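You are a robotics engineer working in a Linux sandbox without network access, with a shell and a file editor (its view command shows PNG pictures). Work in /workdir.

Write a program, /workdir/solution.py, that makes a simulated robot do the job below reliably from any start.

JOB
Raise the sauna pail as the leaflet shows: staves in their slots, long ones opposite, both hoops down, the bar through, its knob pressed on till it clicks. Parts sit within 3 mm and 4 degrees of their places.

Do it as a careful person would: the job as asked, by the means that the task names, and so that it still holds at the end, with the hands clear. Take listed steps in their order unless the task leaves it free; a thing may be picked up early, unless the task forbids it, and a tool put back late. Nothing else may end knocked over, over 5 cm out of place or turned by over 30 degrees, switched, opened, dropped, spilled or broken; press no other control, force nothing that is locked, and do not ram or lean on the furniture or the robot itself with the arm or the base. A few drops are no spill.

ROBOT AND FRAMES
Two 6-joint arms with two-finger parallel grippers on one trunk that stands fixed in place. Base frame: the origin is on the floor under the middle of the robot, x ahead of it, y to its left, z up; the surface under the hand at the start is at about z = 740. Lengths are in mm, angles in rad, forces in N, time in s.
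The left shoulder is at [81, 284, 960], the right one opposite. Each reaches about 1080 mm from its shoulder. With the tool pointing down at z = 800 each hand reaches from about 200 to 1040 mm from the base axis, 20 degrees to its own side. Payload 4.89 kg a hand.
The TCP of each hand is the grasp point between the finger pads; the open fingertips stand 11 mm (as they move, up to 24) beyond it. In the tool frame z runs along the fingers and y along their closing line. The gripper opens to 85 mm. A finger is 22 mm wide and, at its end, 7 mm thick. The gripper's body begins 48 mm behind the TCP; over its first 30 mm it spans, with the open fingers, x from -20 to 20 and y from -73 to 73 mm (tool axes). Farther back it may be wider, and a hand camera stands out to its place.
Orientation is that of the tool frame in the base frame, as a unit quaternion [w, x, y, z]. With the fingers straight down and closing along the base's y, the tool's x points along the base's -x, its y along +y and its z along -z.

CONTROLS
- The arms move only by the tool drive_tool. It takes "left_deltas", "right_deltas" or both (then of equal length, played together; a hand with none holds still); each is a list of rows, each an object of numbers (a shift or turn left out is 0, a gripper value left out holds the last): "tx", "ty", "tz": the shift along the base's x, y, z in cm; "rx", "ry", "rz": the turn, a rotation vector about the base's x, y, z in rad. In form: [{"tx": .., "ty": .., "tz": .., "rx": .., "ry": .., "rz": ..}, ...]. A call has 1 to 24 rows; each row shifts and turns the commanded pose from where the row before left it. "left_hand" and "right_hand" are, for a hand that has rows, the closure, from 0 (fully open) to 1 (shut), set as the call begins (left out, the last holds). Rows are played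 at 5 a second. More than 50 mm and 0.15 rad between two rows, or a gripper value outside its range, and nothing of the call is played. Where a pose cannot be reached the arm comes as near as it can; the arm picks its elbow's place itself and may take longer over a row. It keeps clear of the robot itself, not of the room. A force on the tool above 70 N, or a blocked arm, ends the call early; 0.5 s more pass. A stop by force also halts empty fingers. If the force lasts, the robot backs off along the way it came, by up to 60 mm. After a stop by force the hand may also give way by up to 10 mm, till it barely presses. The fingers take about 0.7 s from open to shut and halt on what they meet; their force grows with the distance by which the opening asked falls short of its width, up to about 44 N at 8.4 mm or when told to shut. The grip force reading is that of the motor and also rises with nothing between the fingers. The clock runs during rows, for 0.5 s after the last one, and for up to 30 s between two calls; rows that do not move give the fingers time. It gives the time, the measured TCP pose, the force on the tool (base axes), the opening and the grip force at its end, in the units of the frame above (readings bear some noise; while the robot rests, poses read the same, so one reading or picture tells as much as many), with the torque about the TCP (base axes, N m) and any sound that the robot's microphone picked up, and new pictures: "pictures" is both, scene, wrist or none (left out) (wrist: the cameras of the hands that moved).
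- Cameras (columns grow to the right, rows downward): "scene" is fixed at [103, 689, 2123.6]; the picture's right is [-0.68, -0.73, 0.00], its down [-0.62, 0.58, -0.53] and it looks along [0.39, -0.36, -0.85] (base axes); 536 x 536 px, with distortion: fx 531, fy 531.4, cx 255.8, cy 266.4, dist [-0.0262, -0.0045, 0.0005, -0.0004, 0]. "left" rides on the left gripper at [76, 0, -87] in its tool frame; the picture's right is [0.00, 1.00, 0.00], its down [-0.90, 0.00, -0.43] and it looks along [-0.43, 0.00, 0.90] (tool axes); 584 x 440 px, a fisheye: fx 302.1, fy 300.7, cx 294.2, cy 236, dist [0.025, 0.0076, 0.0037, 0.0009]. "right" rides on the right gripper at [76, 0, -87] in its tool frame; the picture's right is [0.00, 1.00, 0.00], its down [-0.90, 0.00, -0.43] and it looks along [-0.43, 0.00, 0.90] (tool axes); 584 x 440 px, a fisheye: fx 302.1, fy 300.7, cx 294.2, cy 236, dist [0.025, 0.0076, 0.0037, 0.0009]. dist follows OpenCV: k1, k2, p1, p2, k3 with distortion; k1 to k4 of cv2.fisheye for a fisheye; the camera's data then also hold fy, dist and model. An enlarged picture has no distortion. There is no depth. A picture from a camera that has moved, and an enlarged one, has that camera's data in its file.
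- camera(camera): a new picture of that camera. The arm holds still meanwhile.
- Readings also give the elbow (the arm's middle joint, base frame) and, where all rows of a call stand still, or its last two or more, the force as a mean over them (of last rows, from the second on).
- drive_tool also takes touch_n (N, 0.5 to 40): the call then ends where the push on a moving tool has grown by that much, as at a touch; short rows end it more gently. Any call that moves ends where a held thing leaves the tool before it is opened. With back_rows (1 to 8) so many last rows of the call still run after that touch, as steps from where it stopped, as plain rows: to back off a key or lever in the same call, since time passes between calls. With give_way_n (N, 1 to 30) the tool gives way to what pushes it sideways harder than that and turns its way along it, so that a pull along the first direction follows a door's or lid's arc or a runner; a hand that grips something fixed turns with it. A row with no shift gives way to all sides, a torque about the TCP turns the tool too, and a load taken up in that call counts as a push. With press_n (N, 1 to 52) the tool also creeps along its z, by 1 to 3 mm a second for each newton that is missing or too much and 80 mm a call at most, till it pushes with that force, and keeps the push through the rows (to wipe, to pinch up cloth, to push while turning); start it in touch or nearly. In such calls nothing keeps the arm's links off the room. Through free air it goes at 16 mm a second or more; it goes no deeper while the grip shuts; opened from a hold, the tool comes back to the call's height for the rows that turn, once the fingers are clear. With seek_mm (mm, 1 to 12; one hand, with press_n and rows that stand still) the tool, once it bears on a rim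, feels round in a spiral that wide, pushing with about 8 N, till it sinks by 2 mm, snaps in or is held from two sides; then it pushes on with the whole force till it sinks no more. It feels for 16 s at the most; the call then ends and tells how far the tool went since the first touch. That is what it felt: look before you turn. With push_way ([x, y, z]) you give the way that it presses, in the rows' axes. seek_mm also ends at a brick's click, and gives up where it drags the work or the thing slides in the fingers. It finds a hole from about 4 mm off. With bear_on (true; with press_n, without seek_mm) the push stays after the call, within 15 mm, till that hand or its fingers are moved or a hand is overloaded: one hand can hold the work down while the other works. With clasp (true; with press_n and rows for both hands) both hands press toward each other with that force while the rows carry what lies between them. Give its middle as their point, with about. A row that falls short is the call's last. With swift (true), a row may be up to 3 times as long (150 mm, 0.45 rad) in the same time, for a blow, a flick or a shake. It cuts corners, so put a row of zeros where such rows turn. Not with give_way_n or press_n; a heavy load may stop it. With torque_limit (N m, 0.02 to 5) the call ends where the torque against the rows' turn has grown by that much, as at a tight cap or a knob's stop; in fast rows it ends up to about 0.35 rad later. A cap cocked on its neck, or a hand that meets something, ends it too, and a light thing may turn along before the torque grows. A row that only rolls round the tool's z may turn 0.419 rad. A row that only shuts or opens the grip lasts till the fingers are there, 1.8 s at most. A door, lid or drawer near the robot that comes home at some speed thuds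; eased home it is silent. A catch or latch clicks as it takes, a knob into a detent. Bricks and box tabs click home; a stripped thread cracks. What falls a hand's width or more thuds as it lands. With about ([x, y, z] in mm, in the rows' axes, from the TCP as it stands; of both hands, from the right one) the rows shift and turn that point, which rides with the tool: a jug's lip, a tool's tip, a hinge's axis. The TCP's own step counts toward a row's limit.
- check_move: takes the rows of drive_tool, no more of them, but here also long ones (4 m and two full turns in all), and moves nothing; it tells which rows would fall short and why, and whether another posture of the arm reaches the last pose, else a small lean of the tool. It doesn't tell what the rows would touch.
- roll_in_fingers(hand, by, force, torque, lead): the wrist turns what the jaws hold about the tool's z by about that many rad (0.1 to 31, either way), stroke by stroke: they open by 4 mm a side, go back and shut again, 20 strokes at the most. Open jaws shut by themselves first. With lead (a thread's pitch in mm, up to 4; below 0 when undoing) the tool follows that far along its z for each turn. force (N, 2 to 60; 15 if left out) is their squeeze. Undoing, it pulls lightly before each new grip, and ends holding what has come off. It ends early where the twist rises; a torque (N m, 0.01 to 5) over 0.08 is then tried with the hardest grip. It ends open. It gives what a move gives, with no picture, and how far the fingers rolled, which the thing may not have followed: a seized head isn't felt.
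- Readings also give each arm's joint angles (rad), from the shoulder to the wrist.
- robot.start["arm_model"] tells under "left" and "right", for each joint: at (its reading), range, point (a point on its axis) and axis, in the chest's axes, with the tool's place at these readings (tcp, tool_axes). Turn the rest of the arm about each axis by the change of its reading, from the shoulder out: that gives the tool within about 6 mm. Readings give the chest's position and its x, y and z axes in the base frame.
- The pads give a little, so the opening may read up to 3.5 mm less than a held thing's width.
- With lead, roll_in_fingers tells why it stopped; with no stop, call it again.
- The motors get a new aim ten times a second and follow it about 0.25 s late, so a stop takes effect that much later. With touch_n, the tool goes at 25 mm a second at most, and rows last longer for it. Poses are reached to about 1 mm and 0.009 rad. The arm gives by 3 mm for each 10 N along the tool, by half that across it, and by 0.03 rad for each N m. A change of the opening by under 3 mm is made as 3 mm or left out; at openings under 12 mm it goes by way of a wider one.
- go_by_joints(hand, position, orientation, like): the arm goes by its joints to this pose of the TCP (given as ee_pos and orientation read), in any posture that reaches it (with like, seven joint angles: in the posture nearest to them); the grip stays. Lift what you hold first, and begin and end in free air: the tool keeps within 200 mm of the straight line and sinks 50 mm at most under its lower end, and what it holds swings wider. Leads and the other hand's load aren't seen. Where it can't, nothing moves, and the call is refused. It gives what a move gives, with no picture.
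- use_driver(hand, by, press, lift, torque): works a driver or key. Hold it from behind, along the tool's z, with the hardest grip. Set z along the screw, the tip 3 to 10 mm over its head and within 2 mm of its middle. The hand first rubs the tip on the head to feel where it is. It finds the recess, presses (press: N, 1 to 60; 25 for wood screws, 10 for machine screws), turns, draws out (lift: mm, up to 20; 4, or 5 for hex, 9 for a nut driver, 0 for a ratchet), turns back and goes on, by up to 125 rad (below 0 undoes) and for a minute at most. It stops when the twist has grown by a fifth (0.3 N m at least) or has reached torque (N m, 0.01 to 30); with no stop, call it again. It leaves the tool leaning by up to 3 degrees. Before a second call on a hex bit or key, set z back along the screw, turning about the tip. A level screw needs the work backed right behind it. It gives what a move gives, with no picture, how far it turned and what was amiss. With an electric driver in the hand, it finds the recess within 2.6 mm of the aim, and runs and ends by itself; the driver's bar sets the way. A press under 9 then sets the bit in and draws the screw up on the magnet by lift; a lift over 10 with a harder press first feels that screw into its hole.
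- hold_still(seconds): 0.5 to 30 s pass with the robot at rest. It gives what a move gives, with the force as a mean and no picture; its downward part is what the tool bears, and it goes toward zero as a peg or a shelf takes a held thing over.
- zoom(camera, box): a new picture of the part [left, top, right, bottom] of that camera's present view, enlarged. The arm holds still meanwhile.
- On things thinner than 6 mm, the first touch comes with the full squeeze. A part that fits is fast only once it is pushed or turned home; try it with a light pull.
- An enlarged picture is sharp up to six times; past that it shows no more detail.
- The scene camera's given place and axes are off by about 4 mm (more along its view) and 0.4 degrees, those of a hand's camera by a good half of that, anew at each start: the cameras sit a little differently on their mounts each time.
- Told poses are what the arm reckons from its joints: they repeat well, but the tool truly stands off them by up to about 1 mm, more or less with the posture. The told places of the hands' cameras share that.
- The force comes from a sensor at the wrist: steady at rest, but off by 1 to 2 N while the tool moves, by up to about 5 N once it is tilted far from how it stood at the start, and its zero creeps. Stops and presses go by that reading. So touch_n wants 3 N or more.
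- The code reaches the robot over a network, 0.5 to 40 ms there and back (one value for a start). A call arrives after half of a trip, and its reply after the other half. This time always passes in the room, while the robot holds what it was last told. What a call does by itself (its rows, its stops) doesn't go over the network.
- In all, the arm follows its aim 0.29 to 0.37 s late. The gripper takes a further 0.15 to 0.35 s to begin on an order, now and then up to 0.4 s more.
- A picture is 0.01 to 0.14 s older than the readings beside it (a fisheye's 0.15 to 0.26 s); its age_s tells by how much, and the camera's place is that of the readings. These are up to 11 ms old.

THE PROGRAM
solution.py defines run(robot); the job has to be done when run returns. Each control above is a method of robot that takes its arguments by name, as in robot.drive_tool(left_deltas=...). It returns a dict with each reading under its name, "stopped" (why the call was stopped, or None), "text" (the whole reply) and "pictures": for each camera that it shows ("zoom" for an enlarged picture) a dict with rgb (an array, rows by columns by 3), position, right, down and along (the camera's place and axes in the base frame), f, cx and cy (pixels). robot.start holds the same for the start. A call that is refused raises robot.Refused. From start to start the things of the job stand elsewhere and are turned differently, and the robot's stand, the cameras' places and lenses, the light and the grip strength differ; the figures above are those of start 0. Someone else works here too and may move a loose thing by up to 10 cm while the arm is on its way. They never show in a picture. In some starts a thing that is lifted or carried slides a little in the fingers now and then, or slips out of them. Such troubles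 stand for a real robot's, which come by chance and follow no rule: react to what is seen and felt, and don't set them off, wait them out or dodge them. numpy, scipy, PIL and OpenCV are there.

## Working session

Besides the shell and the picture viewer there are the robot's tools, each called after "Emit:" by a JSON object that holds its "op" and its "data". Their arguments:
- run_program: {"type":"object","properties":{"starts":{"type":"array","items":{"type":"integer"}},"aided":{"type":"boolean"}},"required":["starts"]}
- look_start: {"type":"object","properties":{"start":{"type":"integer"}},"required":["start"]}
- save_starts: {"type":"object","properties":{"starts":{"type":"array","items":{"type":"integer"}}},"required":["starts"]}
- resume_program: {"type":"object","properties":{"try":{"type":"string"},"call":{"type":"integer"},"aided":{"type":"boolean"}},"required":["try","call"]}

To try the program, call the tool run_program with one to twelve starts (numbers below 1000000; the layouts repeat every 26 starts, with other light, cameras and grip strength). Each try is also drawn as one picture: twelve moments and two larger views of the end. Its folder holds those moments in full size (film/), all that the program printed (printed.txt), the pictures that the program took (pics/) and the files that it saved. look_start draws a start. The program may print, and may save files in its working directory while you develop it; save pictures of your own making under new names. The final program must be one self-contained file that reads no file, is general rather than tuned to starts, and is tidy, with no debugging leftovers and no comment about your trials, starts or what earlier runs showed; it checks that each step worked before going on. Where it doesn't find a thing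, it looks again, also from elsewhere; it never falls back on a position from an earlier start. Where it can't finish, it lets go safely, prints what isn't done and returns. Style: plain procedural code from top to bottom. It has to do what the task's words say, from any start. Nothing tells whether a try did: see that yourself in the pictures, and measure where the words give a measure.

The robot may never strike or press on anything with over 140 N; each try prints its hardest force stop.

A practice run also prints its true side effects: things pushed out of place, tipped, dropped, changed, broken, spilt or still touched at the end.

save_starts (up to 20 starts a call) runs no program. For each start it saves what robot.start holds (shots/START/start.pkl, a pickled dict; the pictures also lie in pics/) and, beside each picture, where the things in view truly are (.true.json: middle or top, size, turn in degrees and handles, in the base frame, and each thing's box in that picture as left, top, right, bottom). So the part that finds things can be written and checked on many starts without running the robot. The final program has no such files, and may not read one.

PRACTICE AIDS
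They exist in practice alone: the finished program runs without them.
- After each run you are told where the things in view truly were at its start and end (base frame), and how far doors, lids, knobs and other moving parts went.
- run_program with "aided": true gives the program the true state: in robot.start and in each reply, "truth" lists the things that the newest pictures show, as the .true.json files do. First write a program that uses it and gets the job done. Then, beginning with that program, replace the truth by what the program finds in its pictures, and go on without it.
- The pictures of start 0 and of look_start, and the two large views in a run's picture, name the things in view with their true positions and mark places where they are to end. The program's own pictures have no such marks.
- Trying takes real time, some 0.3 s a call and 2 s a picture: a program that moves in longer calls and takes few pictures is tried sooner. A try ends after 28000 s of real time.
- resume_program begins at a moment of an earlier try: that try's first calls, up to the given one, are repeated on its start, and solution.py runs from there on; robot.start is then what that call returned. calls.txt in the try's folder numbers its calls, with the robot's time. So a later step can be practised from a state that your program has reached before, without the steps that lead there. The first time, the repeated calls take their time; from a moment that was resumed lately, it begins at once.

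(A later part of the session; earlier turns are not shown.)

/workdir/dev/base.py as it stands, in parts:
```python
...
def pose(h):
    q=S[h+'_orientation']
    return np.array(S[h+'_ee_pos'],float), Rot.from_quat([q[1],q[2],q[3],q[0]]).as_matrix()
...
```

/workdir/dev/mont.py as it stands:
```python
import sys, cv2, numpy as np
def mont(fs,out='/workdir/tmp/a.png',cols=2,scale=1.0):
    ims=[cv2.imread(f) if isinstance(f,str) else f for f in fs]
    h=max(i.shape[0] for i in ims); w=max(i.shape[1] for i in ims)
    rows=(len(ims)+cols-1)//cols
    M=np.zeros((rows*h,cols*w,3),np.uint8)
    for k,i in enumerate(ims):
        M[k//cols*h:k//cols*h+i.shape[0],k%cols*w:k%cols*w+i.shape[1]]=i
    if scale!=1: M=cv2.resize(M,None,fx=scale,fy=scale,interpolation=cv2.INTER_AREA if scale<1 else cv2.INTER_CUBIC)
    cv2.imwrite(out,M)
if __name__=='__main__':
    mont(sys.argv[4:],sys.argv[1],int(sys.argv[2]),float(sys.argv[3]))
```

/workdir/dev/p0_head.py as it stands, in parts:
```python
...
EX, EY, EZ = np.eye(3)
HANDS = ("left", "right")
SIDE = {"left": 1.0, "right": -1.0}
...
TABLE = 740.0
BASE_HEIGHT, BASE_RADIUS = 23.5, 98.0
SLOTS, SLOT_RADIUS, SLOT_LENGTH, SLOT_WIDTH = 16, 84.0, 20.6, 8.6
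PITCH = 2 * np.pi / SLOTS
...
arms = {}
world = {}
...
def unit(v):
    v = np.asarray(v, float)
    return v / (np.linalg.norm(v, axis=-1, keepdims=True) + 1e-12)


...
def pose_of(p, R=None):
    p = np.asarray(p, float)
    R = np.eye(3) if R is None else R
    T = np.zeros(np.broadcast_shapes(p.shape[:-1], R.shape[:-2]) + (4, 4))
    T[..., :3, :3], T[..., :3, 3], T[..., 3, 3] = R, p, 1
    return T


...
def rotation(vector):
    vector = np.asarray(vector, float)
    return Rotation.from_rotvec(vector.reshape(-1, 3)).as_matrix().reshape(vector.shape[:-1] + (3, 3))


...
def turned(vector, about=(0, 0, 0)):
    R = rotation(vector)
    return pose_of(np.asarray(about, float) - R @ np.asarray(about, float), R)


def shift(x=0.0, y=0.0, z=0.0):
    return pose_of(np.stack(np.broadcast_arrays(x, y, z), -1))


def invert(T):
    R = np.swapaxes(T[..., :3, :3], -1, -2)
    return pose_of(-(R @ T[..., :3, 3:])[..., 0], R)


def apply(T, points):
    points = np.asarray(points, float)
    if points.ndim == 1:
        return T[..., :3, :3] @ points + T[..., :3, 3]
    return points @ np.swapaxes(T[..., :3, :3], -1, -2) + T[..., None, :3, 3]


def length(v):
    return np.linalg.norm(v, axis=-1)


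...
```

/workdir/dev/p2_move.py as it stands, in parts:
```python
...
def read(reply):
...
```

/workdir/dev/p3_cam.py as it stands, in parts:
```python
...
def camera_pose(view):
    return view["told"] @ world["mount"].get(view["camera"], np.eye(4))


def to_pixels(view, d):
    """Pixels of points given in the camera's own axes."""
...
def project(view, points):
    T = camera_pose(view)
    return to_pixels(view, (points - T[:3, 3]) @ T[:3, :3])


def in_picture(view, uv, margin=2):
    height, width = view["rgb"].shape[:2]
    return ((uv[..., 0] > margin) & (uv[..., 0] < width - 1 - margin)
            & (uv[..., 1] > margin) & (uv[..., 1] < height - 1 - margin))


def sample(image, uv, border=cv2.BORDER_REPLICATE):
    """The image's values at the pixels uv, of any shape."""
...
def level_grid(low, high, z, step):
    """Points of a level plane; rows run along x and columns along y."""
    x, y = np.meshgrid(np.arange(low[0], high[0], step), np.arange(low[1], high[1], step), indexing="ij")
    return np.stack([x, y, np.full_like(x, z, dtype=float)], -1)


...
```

```bash
cd /workdir; cat > dev/load.py <<'EOF'
import glob, pickle, json, sys
sys.path.insert(0,'/workdir/dev')
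from mont import mont
np.set_printoptions(precision=2, suppress=True, linewidth=220)
def load_view(f):
    v=pickle.load(open(f,'rb')); v['rgb']=cv2.imdecode(v['rgb'],1); v['hidden']=cv2.imdecode(v['hidden'],0); return v
def load_views(d,idx=None):
    fs=sorted(glob.glob(d+'/views_*.pkl'))
    return [load_view(f) for f in (fs if idx is None else [d+'/views_%03d.pkl'%i for i in idx])]
def truth(s):
    T={}
    for c in ('scene','left','right'):
        for t in json.load(open(f'/workdir/shots/{s%26}/pics/000_{c}.true.json'))['things']: T[tuple(t['centre'])]=t
    return list(T.values())
def shown(v,mask=True):
    im=v['rgb'][:,:,::-1].copy()
    if mask: cv2.drawContours(im,cv2.findContours(v['hidden'],cv2.RETR_LIST,cv2.CHAIN_APPROX_SIMPLE)[0],-1,(255,0,255),1)
    return im
EOF
D=$(ls -d runs/* | tail -1); cut -c1-230 $D/log.txt; python3 - <<EOF
import numpy as np, cv2
exec(open('dev/load.py').read())
mont([shown(v) for v in load_views('$D')],'tmp/a.png',8,0.35)
EOF
```

```text
[   2.1|   1|   0] True [array([-230.,  170.,  390.]), array([-230., -170.,  390.])] [array([0.53, 0.29, 1.4 , 1.69, 1.93, 0.89]), array([ 0.05, -0.01,  1.82,  1.97,  1.93, -0.01])]
[   4.0|   5|   1] True [array([-230.,  170.,  390.]), array([-230., -170.,  390.])] [array([0.61, 0.2 , 1.66, 2.38, 2.17, 0.69]), array([ 0.06, -0.14,  2.07,  2.67,  1.88, -0.19])]
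[   6.2|  10|   1] True [array([-230.,  500.,  390.]), array([-230., -500.,  390.])] [array([-0.27, -0.25,  2.13,  2.54,  1.12, -0.33]), array([-0.92, -0.1 ,  1.91,  2.05,  0.82, -1.04])]
[   8.2|  14|   1] True [array([-230.,  500.,  390.]), array([-230., -500.,  390.])] [array([-0.22, -0.1 ,  1.86,  1.86,  1.16, -0.55]), array([-0.78,  0.06,  1.64,  1.56,  1.18, -1.16])]
[  11.2|  18|   1] True [array([ 20., 330., 390.]), array([  20., -330.,  390.])] [array([ 0.24,  0.53,  1.01,  1.29,  1.56, -2.13]), array([-0.17,  0.43,  1.18,  1.35,  1.69, -2.13])]
[  13.6|  23|   1] True [array([ 20., 330., 390.]), array([  20., -330.,  390.])] [array([ 0.3 ,  0.49,  1.32,  2.25,  1.79, -1.28]), array([-0.18,  0.36,  1.47,  2.28,  1.57, -1.33])]
[  16.4|  27|   2] left True [  0.   0. 260.] [ 0.1   0.   -0.99] [ 0.63  0.8   1.01  1.9   1.63 -2.52]
[  19.6|  29|   2] left True [-170.    0.  230.] [ 0.53  0.07 -0.84] [ 0.79  0.8   1.15  2.31  2.01 -0.06]
[  22.3|  32|   2] left True [  0.   0. 260.] [ 0.07  0.07 -0.99] [ 0.67  1.01  0.6   1.63  1.67 -1.68]
[  26.3|  35|   2] left True [  0.   0. 260.] [-0.04 -0.1  -0.99] [0.46 0.92 0.77 1.7  1.47 1.64]
[  29.1|  37|   2] left True [-30. 170. 230.] [ 0.01 -0.56 -0.83] [ 0.28  0.76  1.2   2.15  1.   -0.05]
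[  32.5|  40|   2] left True [  0.   0. 260.] [ 0.04 -0.1  -0.99] [0.5  0.76 1.08 1.93 1.5  2.46]
[  38.2|  44|   2] right True [  0.   0. 260.] [ 0.1  -0.04 -0.99] [ 0.29  0.44  1.62  2.14  1.64 -2.47]
[  41.0|  46|   2] right True [-170.    0.  230.] [ 0.53 -0.07 -0.84] [ 0.4   0.37  1.91  2.78  1.85 -0.43]
[  43.0|  49|   2] right True [  0.   0. 260.] [ 0.   -0.1  -0.99] [ 0.33  0.65  1.24  1.86  1.67 -1.24]
[  46.5|  51|   2] right True [  0.   0. 260.] [-0.04  0.1  -0.99] [0.07 0.57 1.37 1.91 1.47 1.25]
[  49.3|  54|   2] right True [ -30. -170.  230.] [ 0.01  0.56 -0.83] [-0.14  0.56  1.48  1.94  0.98 -0.56]
[  52.9|  57|   2] right True [  0.   0. 260.] [ 0.07  0.07 -0.99] [0.12 0.39 1.69 2.16 1.51 2.48]
```

View /workdir/tmp/a.png

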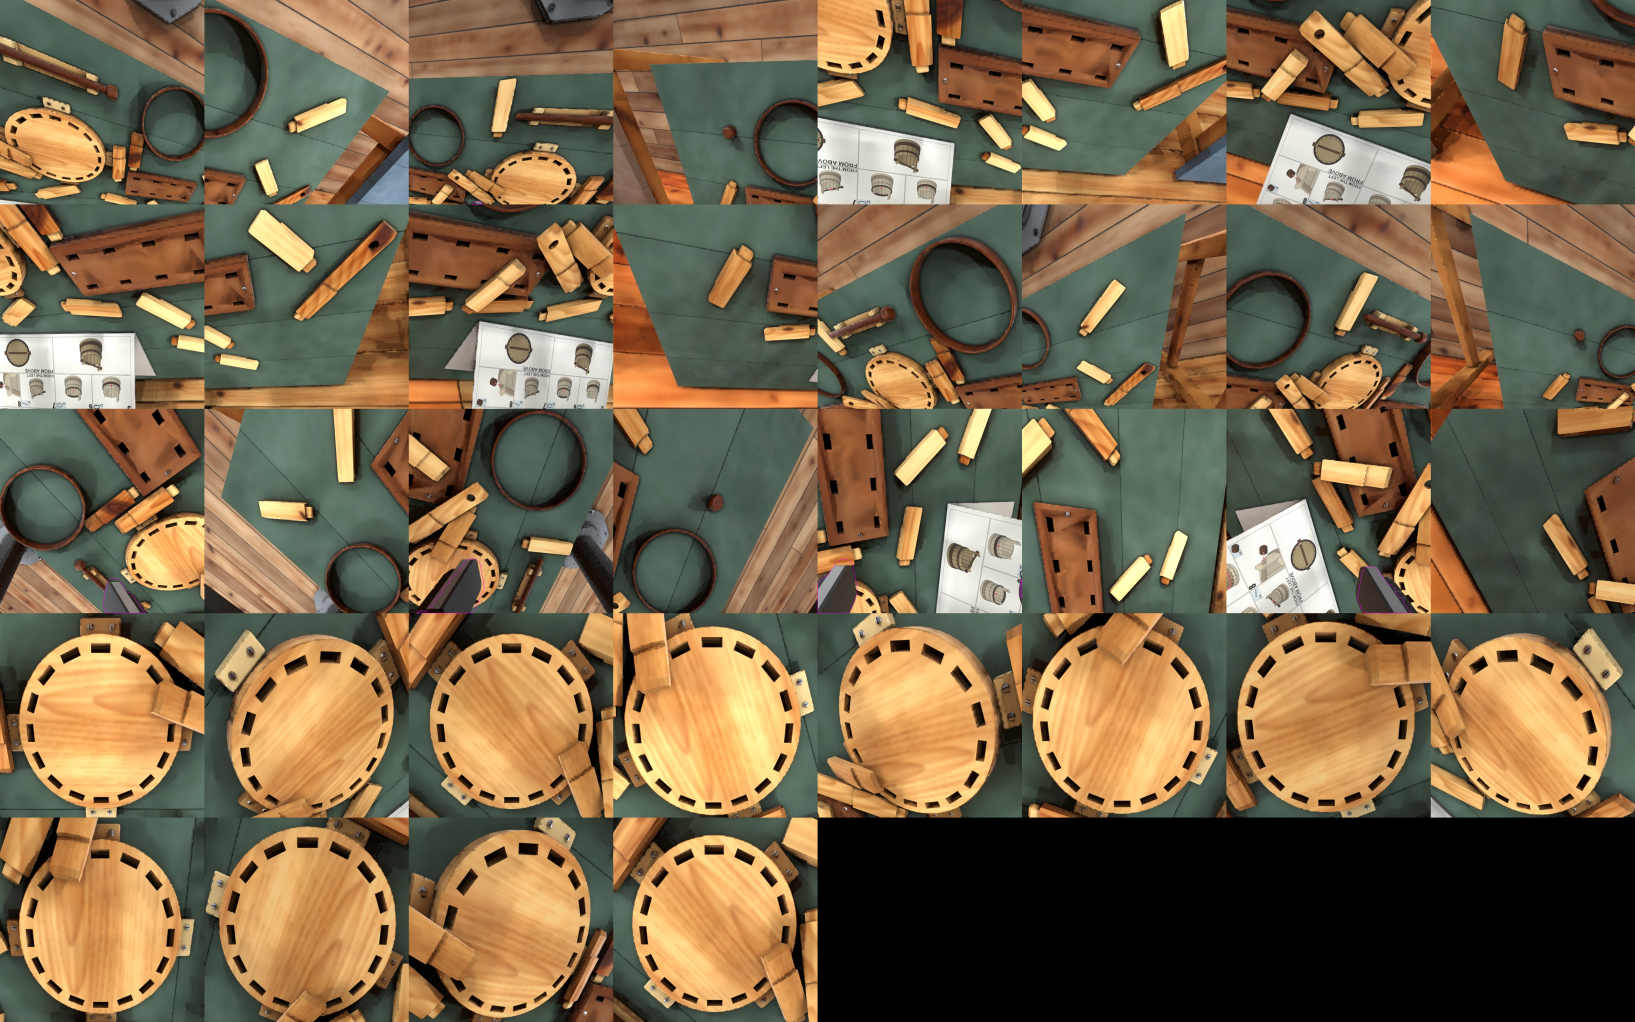

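```bash
cd /workdir; cat > dev/p4_fit.py <<'EOF'
# ---------------------------------------------------------------- fitting edges to pictures
def edge_hits(view, points, tangents, reach, sign=0):
    """Looks across model edges, up to reach pixels, for the picture's edges.

    Gives the pixels found, the edges' normals and a weight for each. With a sign, only edges
    count that get brighter (1) or darker (-1) towards their normal.
    """
    uv = project(view, points)
    along = unit(project(view, points + 0.5 * tangents) - uv)
    normal = np.stack([-along[:, 1], along[:, 0]], -1)
    spacing = max(1.0, reach / 14)
    offsets = spacing * np.arange(-int(reach / spacing) - 2, int(reach / spacing) + 3)
    spots = (uv[:, None, None] + offsets[None, :, None, None] * normal[:, None, None]
             + np.array([-3, -1, 1, 3])[None, None, :, None] * along[:, None, None])
    colours = sample(view["rgb"], spots).astype(np.float32).mean(2)
    change = (colours[:, 2:] - colours[:, :-2]) / (colours[:, 2:] + colours[:, :-2] + 60).mean(2, keepdims=True)
    strength = sign * change.sum(2) / 1.7 if sign else length(change)
    middle, offsets = strength[:, 1:-1], offsets[2:-2]
    peak = (middle >= strength[:, :-2]) & (middle >= strength[:, 2:]) & (middle > 0.02)
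    merit = peak * np.sqrt(np.clip(middle, 0, 0.25)) * np.exp(-0.5 * (offsets / (0.7 * reach)) ** 2)
    best, rows = merit.argmax(1), np.arange(len(uv))
    before, top, after = (strength[rows, best + k] for k in range(3))
    found = uv + normal * (offsets[best] + spacing * np.clip(
        0.5 * (after - before) / np.maximum(2 * top - before - after, 1e-6), -0.5, 0.5))[:, None]
    usable = (merit[rows, best] > 0) & in_picture(view, found, 4) & (sample(view["hidden"], found) == 0)
    return found, normal, usable * np.clip(top / 0.1, 0, 1)


def solve(misses, weights, start, spread, tolerance, rounds=3):
    """Robust least squares; spread tells how far each value is expected to lie from zero."""
    x, size = start.copy(), np.minimum(spread, 1.0) * 1e-3
    for k in range(rounds):
        miss = misses(x)
        if k == 0:
            slopes = np.stack([(misses(x + step) - miss) / step.sum() for step in np.diag(size)], -1)
        w = weights / (1 + (miss / tolerance) ** 2) ** 2
        x += np.linalg.solve(slopes.T @ (w[:, None] * slopes) + np.diag(spread ** -2.0),
                             -slopes.T @ (w * miss) - x / spread ** 2)
    return x


def nudge(x):
    """The pose change of three shifts and a rotation vector."""
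    return pose_of(x[:3], rotation(x[3:6]))


def scale_of(view, point):
    """Pixels for each mm at a point."""
    d = apply(invert(camera_pose(view)), point)
    return view["focal"][0] / max(length(d) if view["model"] == "fisheye" else d[2], 20)


def outline(corners, spacing, closed=True):
    """Points and tangents along the sides of a polygon."""
    corners = np.array(corners, float)
    points, tangents = [], []
    for a, b in zip(corners if closed else corners[:-1], np.roll(corners, -1, 0)):
        count = max(1, int(round(length(b - a) / spacing)))
        points.append(a + (np.arange(count)[:, None] + 0.5) / count * (b - a))
        tangents.append(np.tile(unit(b - a), (count, 1)))
    return np.concatenate(points), np.concatenate(tangents)


def slot_frame(k):
    """Slot k in the base's frame: x points outward."""
    return turned(EZ * k * PITCH) @ shift(x=SLOT_RADIUS)


def slot_edges(frames):
    a, b = SLOT_WIDTH / 2, SLOT_LENGTH / 2
    points, tangents = outline([(a, b, 0), (-a, b, 0), (-a, -b, 0), (a, -b, 0)], 4.5)
    return (np.concatenate([apply(T, points) for T in frames]),
            np.concatenate([tangents @ T[:3, :3].T for T in frames]))


# ---------------------------------------------------------------- the base and the cameras' mounts
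def spot_base(view):
    """How clearly the view shows a ring of slots, and the ring's pose."""
    step = 2.0
    points = level_grid((400, -450), (1100, 450), TABLE + BASE_HEIGHT, step)
    red = sample(view["rgb"], project(view, points), cv2.BORDER_CONSTANT)[..., 0].astype(np.float32)
    wood = cv2.morphologyEx(red, cv2.MORPH_CLOSE, np.ones((9, 9)))
    dark = np.clip((wood - red) / (wood + 40), 0, 0.5)
    x, y = np.meshgrid(*2 * [np.arange(-46, 47) * step], indexing="ij")
    ring = np.exp(-0.5 * ((np.hypot(x, y) - SLOT_RADIUS) / 3.5) ** 2)
    wave = ring * np.exp(1j * SLOTS * np.arctan2(y, x)) / ring.sum()
    answer = cv2.filter2D(dark, -1, wave.real) + 1j * cv2.filter2D(dark, -1, wave.imag)
    best = np.unravel_index(np.abs(answer).argmax(), answer.shape)
    return np.abs(answer[best]), pose_of(points[best], rotation(EZ * np.angle(answer[best]) / SLOTS))


def fit_mount(hand, views):
    """Fits the camera's mounting error and the base's pose to views of the slots."""
    points, tangents = slot_edges([slot_frame(k) for k in range(SLOTS)])
    spots = [spot_base(view)[1] for view in views]
    start = spots[int(np.argsort([length((T - world["base"])[:3, 3]) for T in spots])[len(spots) // 2])]
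    hits = []
    for view, T in zip(views, spots):
        for reach in (2.5, 1.2, 0.6):
            scale = scale_of(view, T[:3, 3])
            found, normal, weight = edge_hits(view, apply(T, points), tangents @ T[:3, :3].T, reach * scale + 1, 1)

            def misses(x):
                return ((project(view, apply(T @ nudge(x), points)) - found) * normal).sum(1) / scale

            T = T @ nudge(solve(misses, 9 * weight, np.zeros(6), np.array([5, 5, 5, 0.02, 0.02, 0.02]), reach / 2))
        weight = weight * (np.abs(misses(np.zeros(6))) < 0.4)
        trace("slots", hand, round(weight.mean(), 2), T[:3, 3], np.abs(misses(np.zeros(6)))[weight > 0].mean())  #DEV
        if weight.mean() > 0.25 and length((T - start)[:3, 3]) < 15:
            hits.append((view, found, normal, weight, scale))
    if len(hits) < 3:
        return None

    def misses(x):
        placed = apply(start @ nudge(x[6:]), points)
        return np.concatenate([((to_pixels(view, apply(invert(view["told"] @ nudge(x)), placed)) - found)
                                * normal).sum(1) / scale for view, found, normal, _, scale in hits])

    x, spread = np.zeros(12), np.array([2.5, 2.5, 2.5, 0.005, 0.005, 0.005, 9, 9, 0.7, 0.002, 0.002, 0.03])
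    for tolerance in (20, 5, 2):
        x = solve(misses, 0.25 * np.concatenate([hit[3] for hit in hits]), x, spread, tolerance)
    world["mount"][hand] = nudge(x)
    w = np.concatenate([hit[3] for hit in hits]); trace("mount", hand, x[:3], x[3:6] * 1000, (start @ nudge(x[6:]))[:3, 3], x[9:] * 1000, "rms", np.sqrt((misses(x) ** 2 * w).sum() / w.sum()))  #DEV
    return start @ nudge(x[6:])


EOF
cat > dev/env.py <<'EOF'
for f in ('p0_head','p1_kin','p2_move','p3_cam','p4_fit','load'): exec(open(f'/workdir/dev/{f}.py').read())
import os,time
for f in ('p5_find','p6_things'):
    if os.path.exists(f'/workdir/dev/{f}.py'): exec(open(f'/workdir/dev/{f}.py').read())
VERB=[True]
def trace(*a):
    if VERB[0]: print(*a)
world['mount']={}
for h in HANDS: arms[h]={'root':np.array([60,420*SIDE[h],960.]),'load':np.zeros((0,4)),'width':85.}
EOF
python3 - <<'EOF'
exec(open('dev/env.py').read())
d='runs/009_start1'; V=load_views(d); world.update(pickle.load(open(d+'/world.pkl','rb'))[0])
for h,vs in (('left',V[24:30]),('right',V[30:36])):
    t=time.time(); T=fit_mount(h,vs); print(time.time()-t)
    fit_mount(h,vs)
EOF
```

```text
slots left 0.49 [ 710.58 -148.21  765.06] 0.09516831346666893
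slots left 0.81 [ 708.72 -151.82  764.16] 0.18774196657930955
slots left 0.39 [ 708.83 -149.14  764.47] 0.14881151384690738
slots left 0.52 [ 712.19 -151.34  765.07] 0.10758501991292235
slots left 0.88 [ 709.41 -151.56  766.1 ] 0.19430836863182396
slots left 0.53 [ 712.24 -149.72  765.31] 0.11715043804305358
mount left [ 1.23 -0.51  0.68] [-1.09  2.48  1.77] [ 710.35 -150.47  764.35] [-0.38  0.76 -1.23] rms 0.3077562522810336
0.1982133388519287
slots left 0.49 [ 710.63 -150.22  764.25] 0.09632738675679041
slots left 0.81 [ 710.4 -150.4  764.4] 0.1889421392558633
slots left 0.48 [ 710.51 -150.33  764.43] 0.09812068593810709
slots left 0.5 [ 710.27 -150.47  764.23] 0.11267649322093895
slots left 0.88 [ 710.33 -150.47  764.39] 0.19409548586994627
slots left 0.53 [ 710.39 -150.39  764.49] 0.12149941858504394
mount left [ 1.16 -0.31  0.62] [-0.71  2.64  2.11] [ 710.39 -150.42  764.42] [-0.25  0.72 -0.18] rms 0.20897625317113971
slots right 0.62 [ 711.63 -147.97  764.66] 0.1638954783911526
slots right 0.78 [ 709.25 -151.67  764.25] 0.18317993885001954
slots right 0.49 [ 711.43 -150.95  764.42] 0.10417089943141279
slots right 0.55 [ 707.58 -148.15  764.75] 0.13248079981815208
slots right 0.78 [ 709.05 -151.37  763.8 ] 0.1938966939970234
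slots right 0.49 [ 709.65 -146.49  764.63] 0.10317468464205012
mount right [1.98 1.6  1.25] [ 1.11 -1.68  1.38] [ 709.64 -149.07  763.96] [ 0.28  0.31 -3.09] rms 0.30980875939654123
0.169508695602417
slots right 0.62 [ 709.48 -148.92  764.02] 0.16361967411088735
slots right 0.78 [ 709.61 -149.37  763.71] 0.1830496689995968
slots right 0.52 [ 709.63 -149.49  763.79] 0.12179949158323228
slots right 0.5 [ 709.75 -149.1   764.1 ] 0.11535777115237646
slots right 0.78 [ 709.97 -149.31  764.61] 0.19401607761239467
slots right 0.49 [ 709.68 -148.83  763.98] 0.10596691383268438
mount right [1.97 1.66 1.23] [ 1.26 -1.65  1.41] [ 709.63 -149.1   764.  ] [ 0.3   0.27 -0.37] rms 0.3140715270919316
```

```bash
cd /workdir; ls dev runs; wc -l dev/*.py
```

```text
dev:
base.py
e1.py
e2.py
e3.py
e4.py
e5.py
env.py
kin.py
load.py
mont.py
mv0.py
p0_head.py
p1_kin.py
p2_move.py
p3_cam.py
p4_fit.py
p_dev.py
t_base.py
vis.py

runs:
003_start1
004_start0
005_start0
006_start0
006_start1
006_start2
007_start0
008_start0
009_start1
   41 dev/base.py
   21 dev/e1.py
   31 dev/e2.py
   35 dev/e3.py
   44 dev/e4.py
   39 dev/e5.py
    9 dev/env.py
   58 dev/kin.py
   18 dev/load.py
   12 dev/mont.py
   51 dev/mv0.py
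   94 dev/p0_head.py
  168 dev/p1_kin.py
  149 dev/p2_move.py
  114 dev/p3_cam.py
  126 dev/p4_fit.py
   14 dev/p_dev.py
   21 dev/t_base.py
   30 dev/vis.py
 1075 total
```

```bash
cd /workdir/dev; cat p0_head.py p_dev.py p1_kin.py
```

```text
"""Raise the sauna pail: staves into the base, both hoops down, the bar through, the knob on.

Lengths are in mm, angles in rad. Poses are 4 x 4 matrices in the robot's base frame.
"""
import itertools

import cv2
import numpy as np
from scipy.spatial.transform import Rotation

cv2.setNumThreads(1)

EX, EY, EZ = np.eye(3)
HANDS = ("left", "right")
SIDE = {"left": 1.0, "right": -1.0}
OTHER = {"left": "right", "right": "left"}

# ---------------------------------------------------------------- sizes of the parts
TABLE = 740.0
BASE_HEIGHT, BASE_RADIUS = 23.5, 98.0
SLOTS, SLOT_RADIUS, SLOT_LENGTH, SLOT_WIDTH = 16, 84.0, 20.6, 8.6
PITCH = 2 * np.pi / SLOTS

# What the program knows at present, filled in as it goes.
arms = {}
world = {}


# ---------------------------------------------------------------- geometry
def unit(v):
    v = np.asarray(v, float)
    return v / (np.linalg.norm(v, axis=-1, keepdims=True) + 1e-12)


def heading(angle):
    return np.stack([np.cos(angle), np.sin(angle), np.zeros_like(angle)], -1)


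def pose_of(p, R=None):
    p = np.asarray(p, float)
    R = np.eye(3) if R is None else R
    T = np.zeros(np.broadcast_shapes(p.shape[:-1], R.shape[:-2]) + (4, 4))
    T[..., :3, :3], T[..., :3, 3], T[..., 3, 3] = R, p, 1
    return T


def axes_from(z, y):
    """The rotation with this z axis whose y axis is nearest to y."""
    z, y = np.broadcast_arrays(unit(z), np.asarray(y, float))
    y = unit(y - z * (y * z).sum(-1, keepdims=True))
    return np.stack([np.cross(y, z), y, z], -1)


def rotation(vector):
    vector = np.asarray(vector, float)
    return Rotation.from_rotvec(vector.reshape(-1, 3)).as_matrix().reshape(vector.shape[:-1] + (3, 3))


def turn_between(A, B):
    """Rotation vector, in base axes, that takes pose A to pose B."""
    R = B[..., :3, :3] @ np.swapaxes(A[..., :3, :3], -1, -2)
    return Rotation.from_matrix(R.reshape(-1, 3, 3)).as_rotvec().reshape(R.shape[:-2] + (3,))


def turned(vector, about=(0, 0, 0)):
    R = rotation(vector)
    return pose_of(np.asarray(about, float) - R @ np.asarray(about, float), R)


def shift(x=0.0, y=0.0, z=0.0):
    return pose_of(np.stack(np.broadcast_arrays(x, y, z), -1))


def invert(T):
    R = np.swapaxes(T[..., :3, :3], -1, -2)
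    return pose_of(-(R @ T[..., :3, 3:])[..., 0], R)


def apply(T, points):
    points = np.asarray(points, float)
    if points.ndim == 1:
        return T[..., :3, :3] @ points + T[..., :3, 3]
    return points @ np.swapaxes(T[..., :3, :3], -1, -2) + T[..., None, :3, 3]


def length(v):
    return np.linalg.norm(v, axis=-1)


def grid(*values):
    """All combinations of the values, one flat array for each argument."""
    return [a.ravel() for a in np.meshgrid(*[np.asarray(v, float) for v in values], indexing="ij")]


import pickle, time, os
np.set_printoptions(precision=2, suppress=True, linewidth=220)
LOG = open("log.txt", "w"); T0 = time.time(); NV = [0]
def trace(*a):
    print("[%6.1f|%4.0f|%4.0f]" % (world.get("clock", 0), time.time() - T0, time.process_time()), *a, file=LOG, flush=True)
def trace_reply(reply, paths, ends, options):
    world["calls"] = world.get("calls", 0) + 1
    extra = [l for l in reply["text"].split("\n") if not l.startswith(("left_", "right_", "chest", "clock")) and "allow a turn" not in l]
    if extra and not (len(extra) == 1 and "changed by as much" in extra[0]): trace("   TEXT", [e[:260] for e in extra], {k: v for k, v in options.items()})
def trace_view(view):
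    NV[0] += 1; view["n"] = NV[0]
    v = dict(view); v["rgb"] = cv2.imencode(".png", view["rgb"])[1]; v["hidden"] = cv2.imencode(".png", view["hidden"])[1]
    v["arms"] = {h: {k: arms[h][k] for k in ("pose", "width", "q")} for h in HANDS}
    pickle.dump(v, open("views_%03d.pkl" % NV[0], "wb"))
# ---------------------------------------------------------------- the arms
UPPER_ARM, FOREARM, WRIST_LINK, TOOL_LENGTH, WRIST_OFFSET = 425.0, 392.0, 100.0, 242.05, 134.0
JOINT_LOW = np.array([-1.6, -0.7, 0.16, -1.08, 0.3, -2.98])
JOINT_HIGH = np.array([1.6, 1.9, 2.75, 4.68, 2.75, 2.98])
OPEN = 85.0
CAMERA = pose_of([76, 0, -87], axes_from([-0.4302, 0, 0.9027], [-0.9027, 0, -0.4302]))


def forward(hand, q):
    """Tool poses, and the joints' places from the shoulder to the wrist, for joint angles q."""
    s, q = SIDE[hand], np.atleast_2d(q)
    out, across = heading(-s * q[:, 0]), heading(np.pi / 2 - s * q[:, 0])

    def lean(angle):
        return np.sin(angle)[:, None] * out + np.cos(angle)[:, None] * EZ

    pitch = q[:, 1] + q[:, 2] - q[:, 3]
    link, down, inward = lean(pitch + np.pi / 2), -lean(pitch), -s * across
    root = arms[hand]["root"]
    elbow = root + UPPER_ARM * lean(q[:, 1])
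    wrist1 = elbow + FOREARM * lean(q[:, 1] + q[:, 2])
    wrist2 = wrist1 + WRIST_OFFSET * inward
    wrist3 = wrist2 + WRIST_LINK * link
    cos5, sin5 = np.cos(q[:, 4:5]), np.sin(q[:, 4:5])
    z = sin5 * down + cos5 * inward
    x = -link * np.cos(q[:, 5:]) - (s * sin5 * across + cos5 * down) * np.sin(q[:, 5:])
    joints = [root + 138 * inward, elbow + 138 * inward, elbow + 7 * inward, wrist1 + 7 * inward, wrist2, wrist3]
    return pose_of(wrist3 + TOOL_LENGTH * z, np.stack([x, np.cross(z, x), z], -1)), joints


def inverse(hand, T):
    """Joint angles, elbow up, for tool poses T; NaN where they are out of reach."""
    s, T = SIDE[hand], np.reshape(T, (-1, 4, 4))
    x, z = T[:, :3, 0], T[:, :3, 2]
    wrist = T[:, :3, 3] - TOOL_LENGTH * z - arms[hand]["root"]
    with np.errstate(invalid="ignore", divide="ignore"):
        swing = np.arctan2(wrist[:, 1], wrist[:, 0]) + s * np.arcsin(WRIST_OFFSET / length(wrist[:, :2]))
        out, across = heading(swing), heading(swing + np.pi / 2)
        cos5 = -s * (z * across).sum(1, keepdims=True)
        sin5 = np.sqrt(1 - cos5 ** 2)
        down = (z + s * cos5 * across) / sin5
        pitch = np.arctan2(-(down * out).sum(1), -down[:, 2])
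        link = np.cos(pitch)[:, None] * out - np.sin(pitch)[:, None] * EZ
        roll = np.arctan2(-(x * (s * sin5 * across + cos5 * down)).sum(1), -(x * link).sum(1))
        wrist = wrist - WRIST_LINK * link
        far, high = (wrist * out).sum(1), wrist[:, 2]
        bend = np.arccos((far ** 2 + high ** 2 - UPPER_ARM ** 2 - FOREARM ** 2) / (2 * UPPER_ARM * FOREARM))
        lift = np.arctan2(far, high) - np.arctan2(FOREARM * np.sin(bend), UPPER_ARM + FOREARM * np.cos(bend))
        nod = (lift + bend - pitch + 1.33) % (2 * np.pi) - 1.33
        return np.stack([-s * swing, lift, bend, nod, np.arccos(cos5[:, 0]), roll], -1)


def within_limits(q):
    return ((q > JOINT_LOW) & (q < JOINT_HIGH)).all(-1)


def reaches(hand, *poses):
    """Whether the hand can pass through all these poses without unwinding a joint."""
    q = [inverse(hand, T) for T in poses]
    return np.all([within_limits(a) & (np.abs(a - q[0]).max(1) < 1.2) for a in q], 0)


def joint_cost(q, start):
    """Grows with the way from start to q, and near the ends of the joints' ranges."""
    room = np.minimum(q - JOINT_LOW, JOINT_HIGH - q)
    return length((q - start) * [1.5, 1.5, 1.2, 1, 1, 0.8]) + 4 * np.clip(0.25 - room, 0, None).sum(-1)


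# ---------------------------------------------------------------- keeping clear
def fingertip(width):
    """How far the fingertips stand beyond the TCP at this opening."""
    return min(24.0, np.sqrt(57.15 ** 2 - (width / 2 - 5.2) ** 2) - 32.8)


def hand_balls(width):
    """The gripper as balls (x, y, z, radius) in the tool frame, the pads first."""
    tip, y = fingertip(width), width / 2
    parts = [grid(np.linspace(-7.5, 7.5, 5), [y + 3.5], tip - np.array([3.5, 8, 13, 19, 26, 33]), [3.5]),
             grid([-2.5, 2.5], [y + 7.5], tip - np.array([12, 19, 26, 33]), [4.8]),
             grid([-7, 0, 7], [y + 7, y + 19], [tip - 45], [7.5])]
    elbow = np.array([61 + width / 8, -75])
    for t in np.linspace(0.25, 1, 4):
        outer = (1 - t) * np.array([y + 19, tip - 45]) + t * (elbow - [6, 0])
        inner = (1 - t) * np.array([y + 7, tip - 45]) + t * np.array([13, -72])
        parts += [grid([-7, 7], outer[:1], outer[1:], [8.5]), grid([-12, 0, 12], inner[:1], inner[1:], [7.5])]
    parts += [grid([-8, 0, 8], [7, 20], [-60], [12]), grid([0], [12, 36], [-78], [20]),
              grid([-42], [8], [-90, -114], [18])]
    half = np.concatenate([np.stack(part, -1) for part in parts])
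    middle = [[0, 0, z, 41] for z in (-118, -148, -178, -208)] + [[0, 0, -240, 46], [0, 0, -268, 46]]
    middle += [[82, 0, -100, 24], [52, 0, -112, 14]]
    balls = np.concatenate([half, half * [1, -1, 1, 1], middle])
    return balls[np.argsort(balls[:, 3] > 3.5, kind="stable")]


def carried_balls(T, balls):
    placed = apply(T, balls[:, :3])
    return np.concatenate([placed, np.broadcast_to(balls[:, 3:], placed.shape[:-1] + (1,))], -1)


def link_balls(joints):
    """The arm up to its wrist as balls: upper arm, forearm and the wrist's housings."""
    links = [(0, 1, np.linspace(0, 1, 8), 66), (1, 2, [0.5, 1.1], 66), (2, 3, np.linspace(0.15, 0.9, 8), 48),
             (3, 4, [-0.2, 0.1, 0.45, 0.75], 48), (4, 5, [-0.25, 0.1, 0.55], 48)]
    centres = [joints[a] + t * (joints[b] - joints[a]) for a, b, steps, _ in links for t in steps]
    radii = np.array([radius for _, _, steps, radius in links for _ in steps], float)
    centres = np.stack(centres, 1)
    return np.concatenate([centres, np.broadcast_to(radii[:, None], centres.shape[:-1] + (1,))], -1)


def tool_balls(hand):
    """Gripper and load in the tool frame, without the finest balls."""
    balls = hand_balls(arms[hand]["width"])
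    tips = grid([0], np.array([-1, 1]) * (arms[hand]["width"] / 2 + 4), [-4, 12], [13])
    return np.concatenate([balls[balls[:, 3] > 8], np.stack(tips, -1), arms[hand]["load"]])


def arm_balls(hand, q):
    T, joints = forward(hand, q)
    return np.concatenate([link_balls(joints), carried_balls(T, tool_balls(hand))], 1)


def ball_gap(a, b):
    """Least gap between two sets of balls, for each of their leading indices."""
    a, b = a.astype(np.float32), b.astype(np.float32)
    square = ((a[..., :3] ** 2).sum(-1)[..., :, None] + (b[..., :3] ** 2).sum(-1)[..., None, :]
              - 2 * a[..., :3] @ np.swapaxes(b[..., :3], -1, -2))
    return (np.sqrt(np.maximum(square, 0)) - a[..., :, None, 3] - b[..., None, :, 3]).min((-1, -2))


def box(T, low, high):
    """An obstacle between two corners in the frame T: its middle pose and half sizes."""
    low, high = np.array(low, float), np.array(high, float)
    return T @ pose_of((low + high) / 2), (high - low) / 2


def box_gaps(balls, boxes, far=40.0):
    """Gap of each ball to the nearest box, up to far."""
    flat = balls.reshape(-1, 4)
    gaps = np.full(len(flat), far)
    for T, half in boxes:
        extent = np.abs(T[:3, :3]) @ half + far
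        near = np.flatnonzero(flat[:, 2] - flat[:, 3] < T[2, 3] + extent[2])
        near = near[(np.abs(flat[near, :2] - T[:2, 3]) < extent[:2] + flat[near, 3:]).all(1)]
        d = np.abs((flat[near, :3] - T[:3, 3]) @ T[:3, :3]) - half
        gap = length(np.maximum(d, 0)) + np.minimum(d.max(1, initial=-np.inf), 0) - flat[near, 3]
        gaps[near] = np.minimum(gaps[near], gap)
    return gaps.reshape(balls.shape[:-1])


def room_gap(hand, q, boxes):
    """Least gap of the arm in postures q to the table, the boxes and itself."""
    balls = arm_balls(hand, q)
    gaps = np.minimum(box_gaps(balls, boxes), balls[..., 2] - balls[..., 3] - TABLE).min(1)
    return np.minimum(gaps, ball_gap(balls[:, :17], balls[:, 25:]) - 10)


def arm_gap(hand, q, other_q=None):
    """Least gap between the two arms; the other stands still unless its postures are given."""
    other = OTHER[hand]
    return ball_gap(arm_balls(hand, q), arm_balls(other, posture(other) if other_q is None else other_q))


def posture(hand):
    """Joint angles at the pose that the hand was last told."""
    q = inverse(hand, arms[hand]["aim"])[0]
    return q if np.abs(q - arms[hand]["q"]).max() < 0.3 else arms[hand]["q"]
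```

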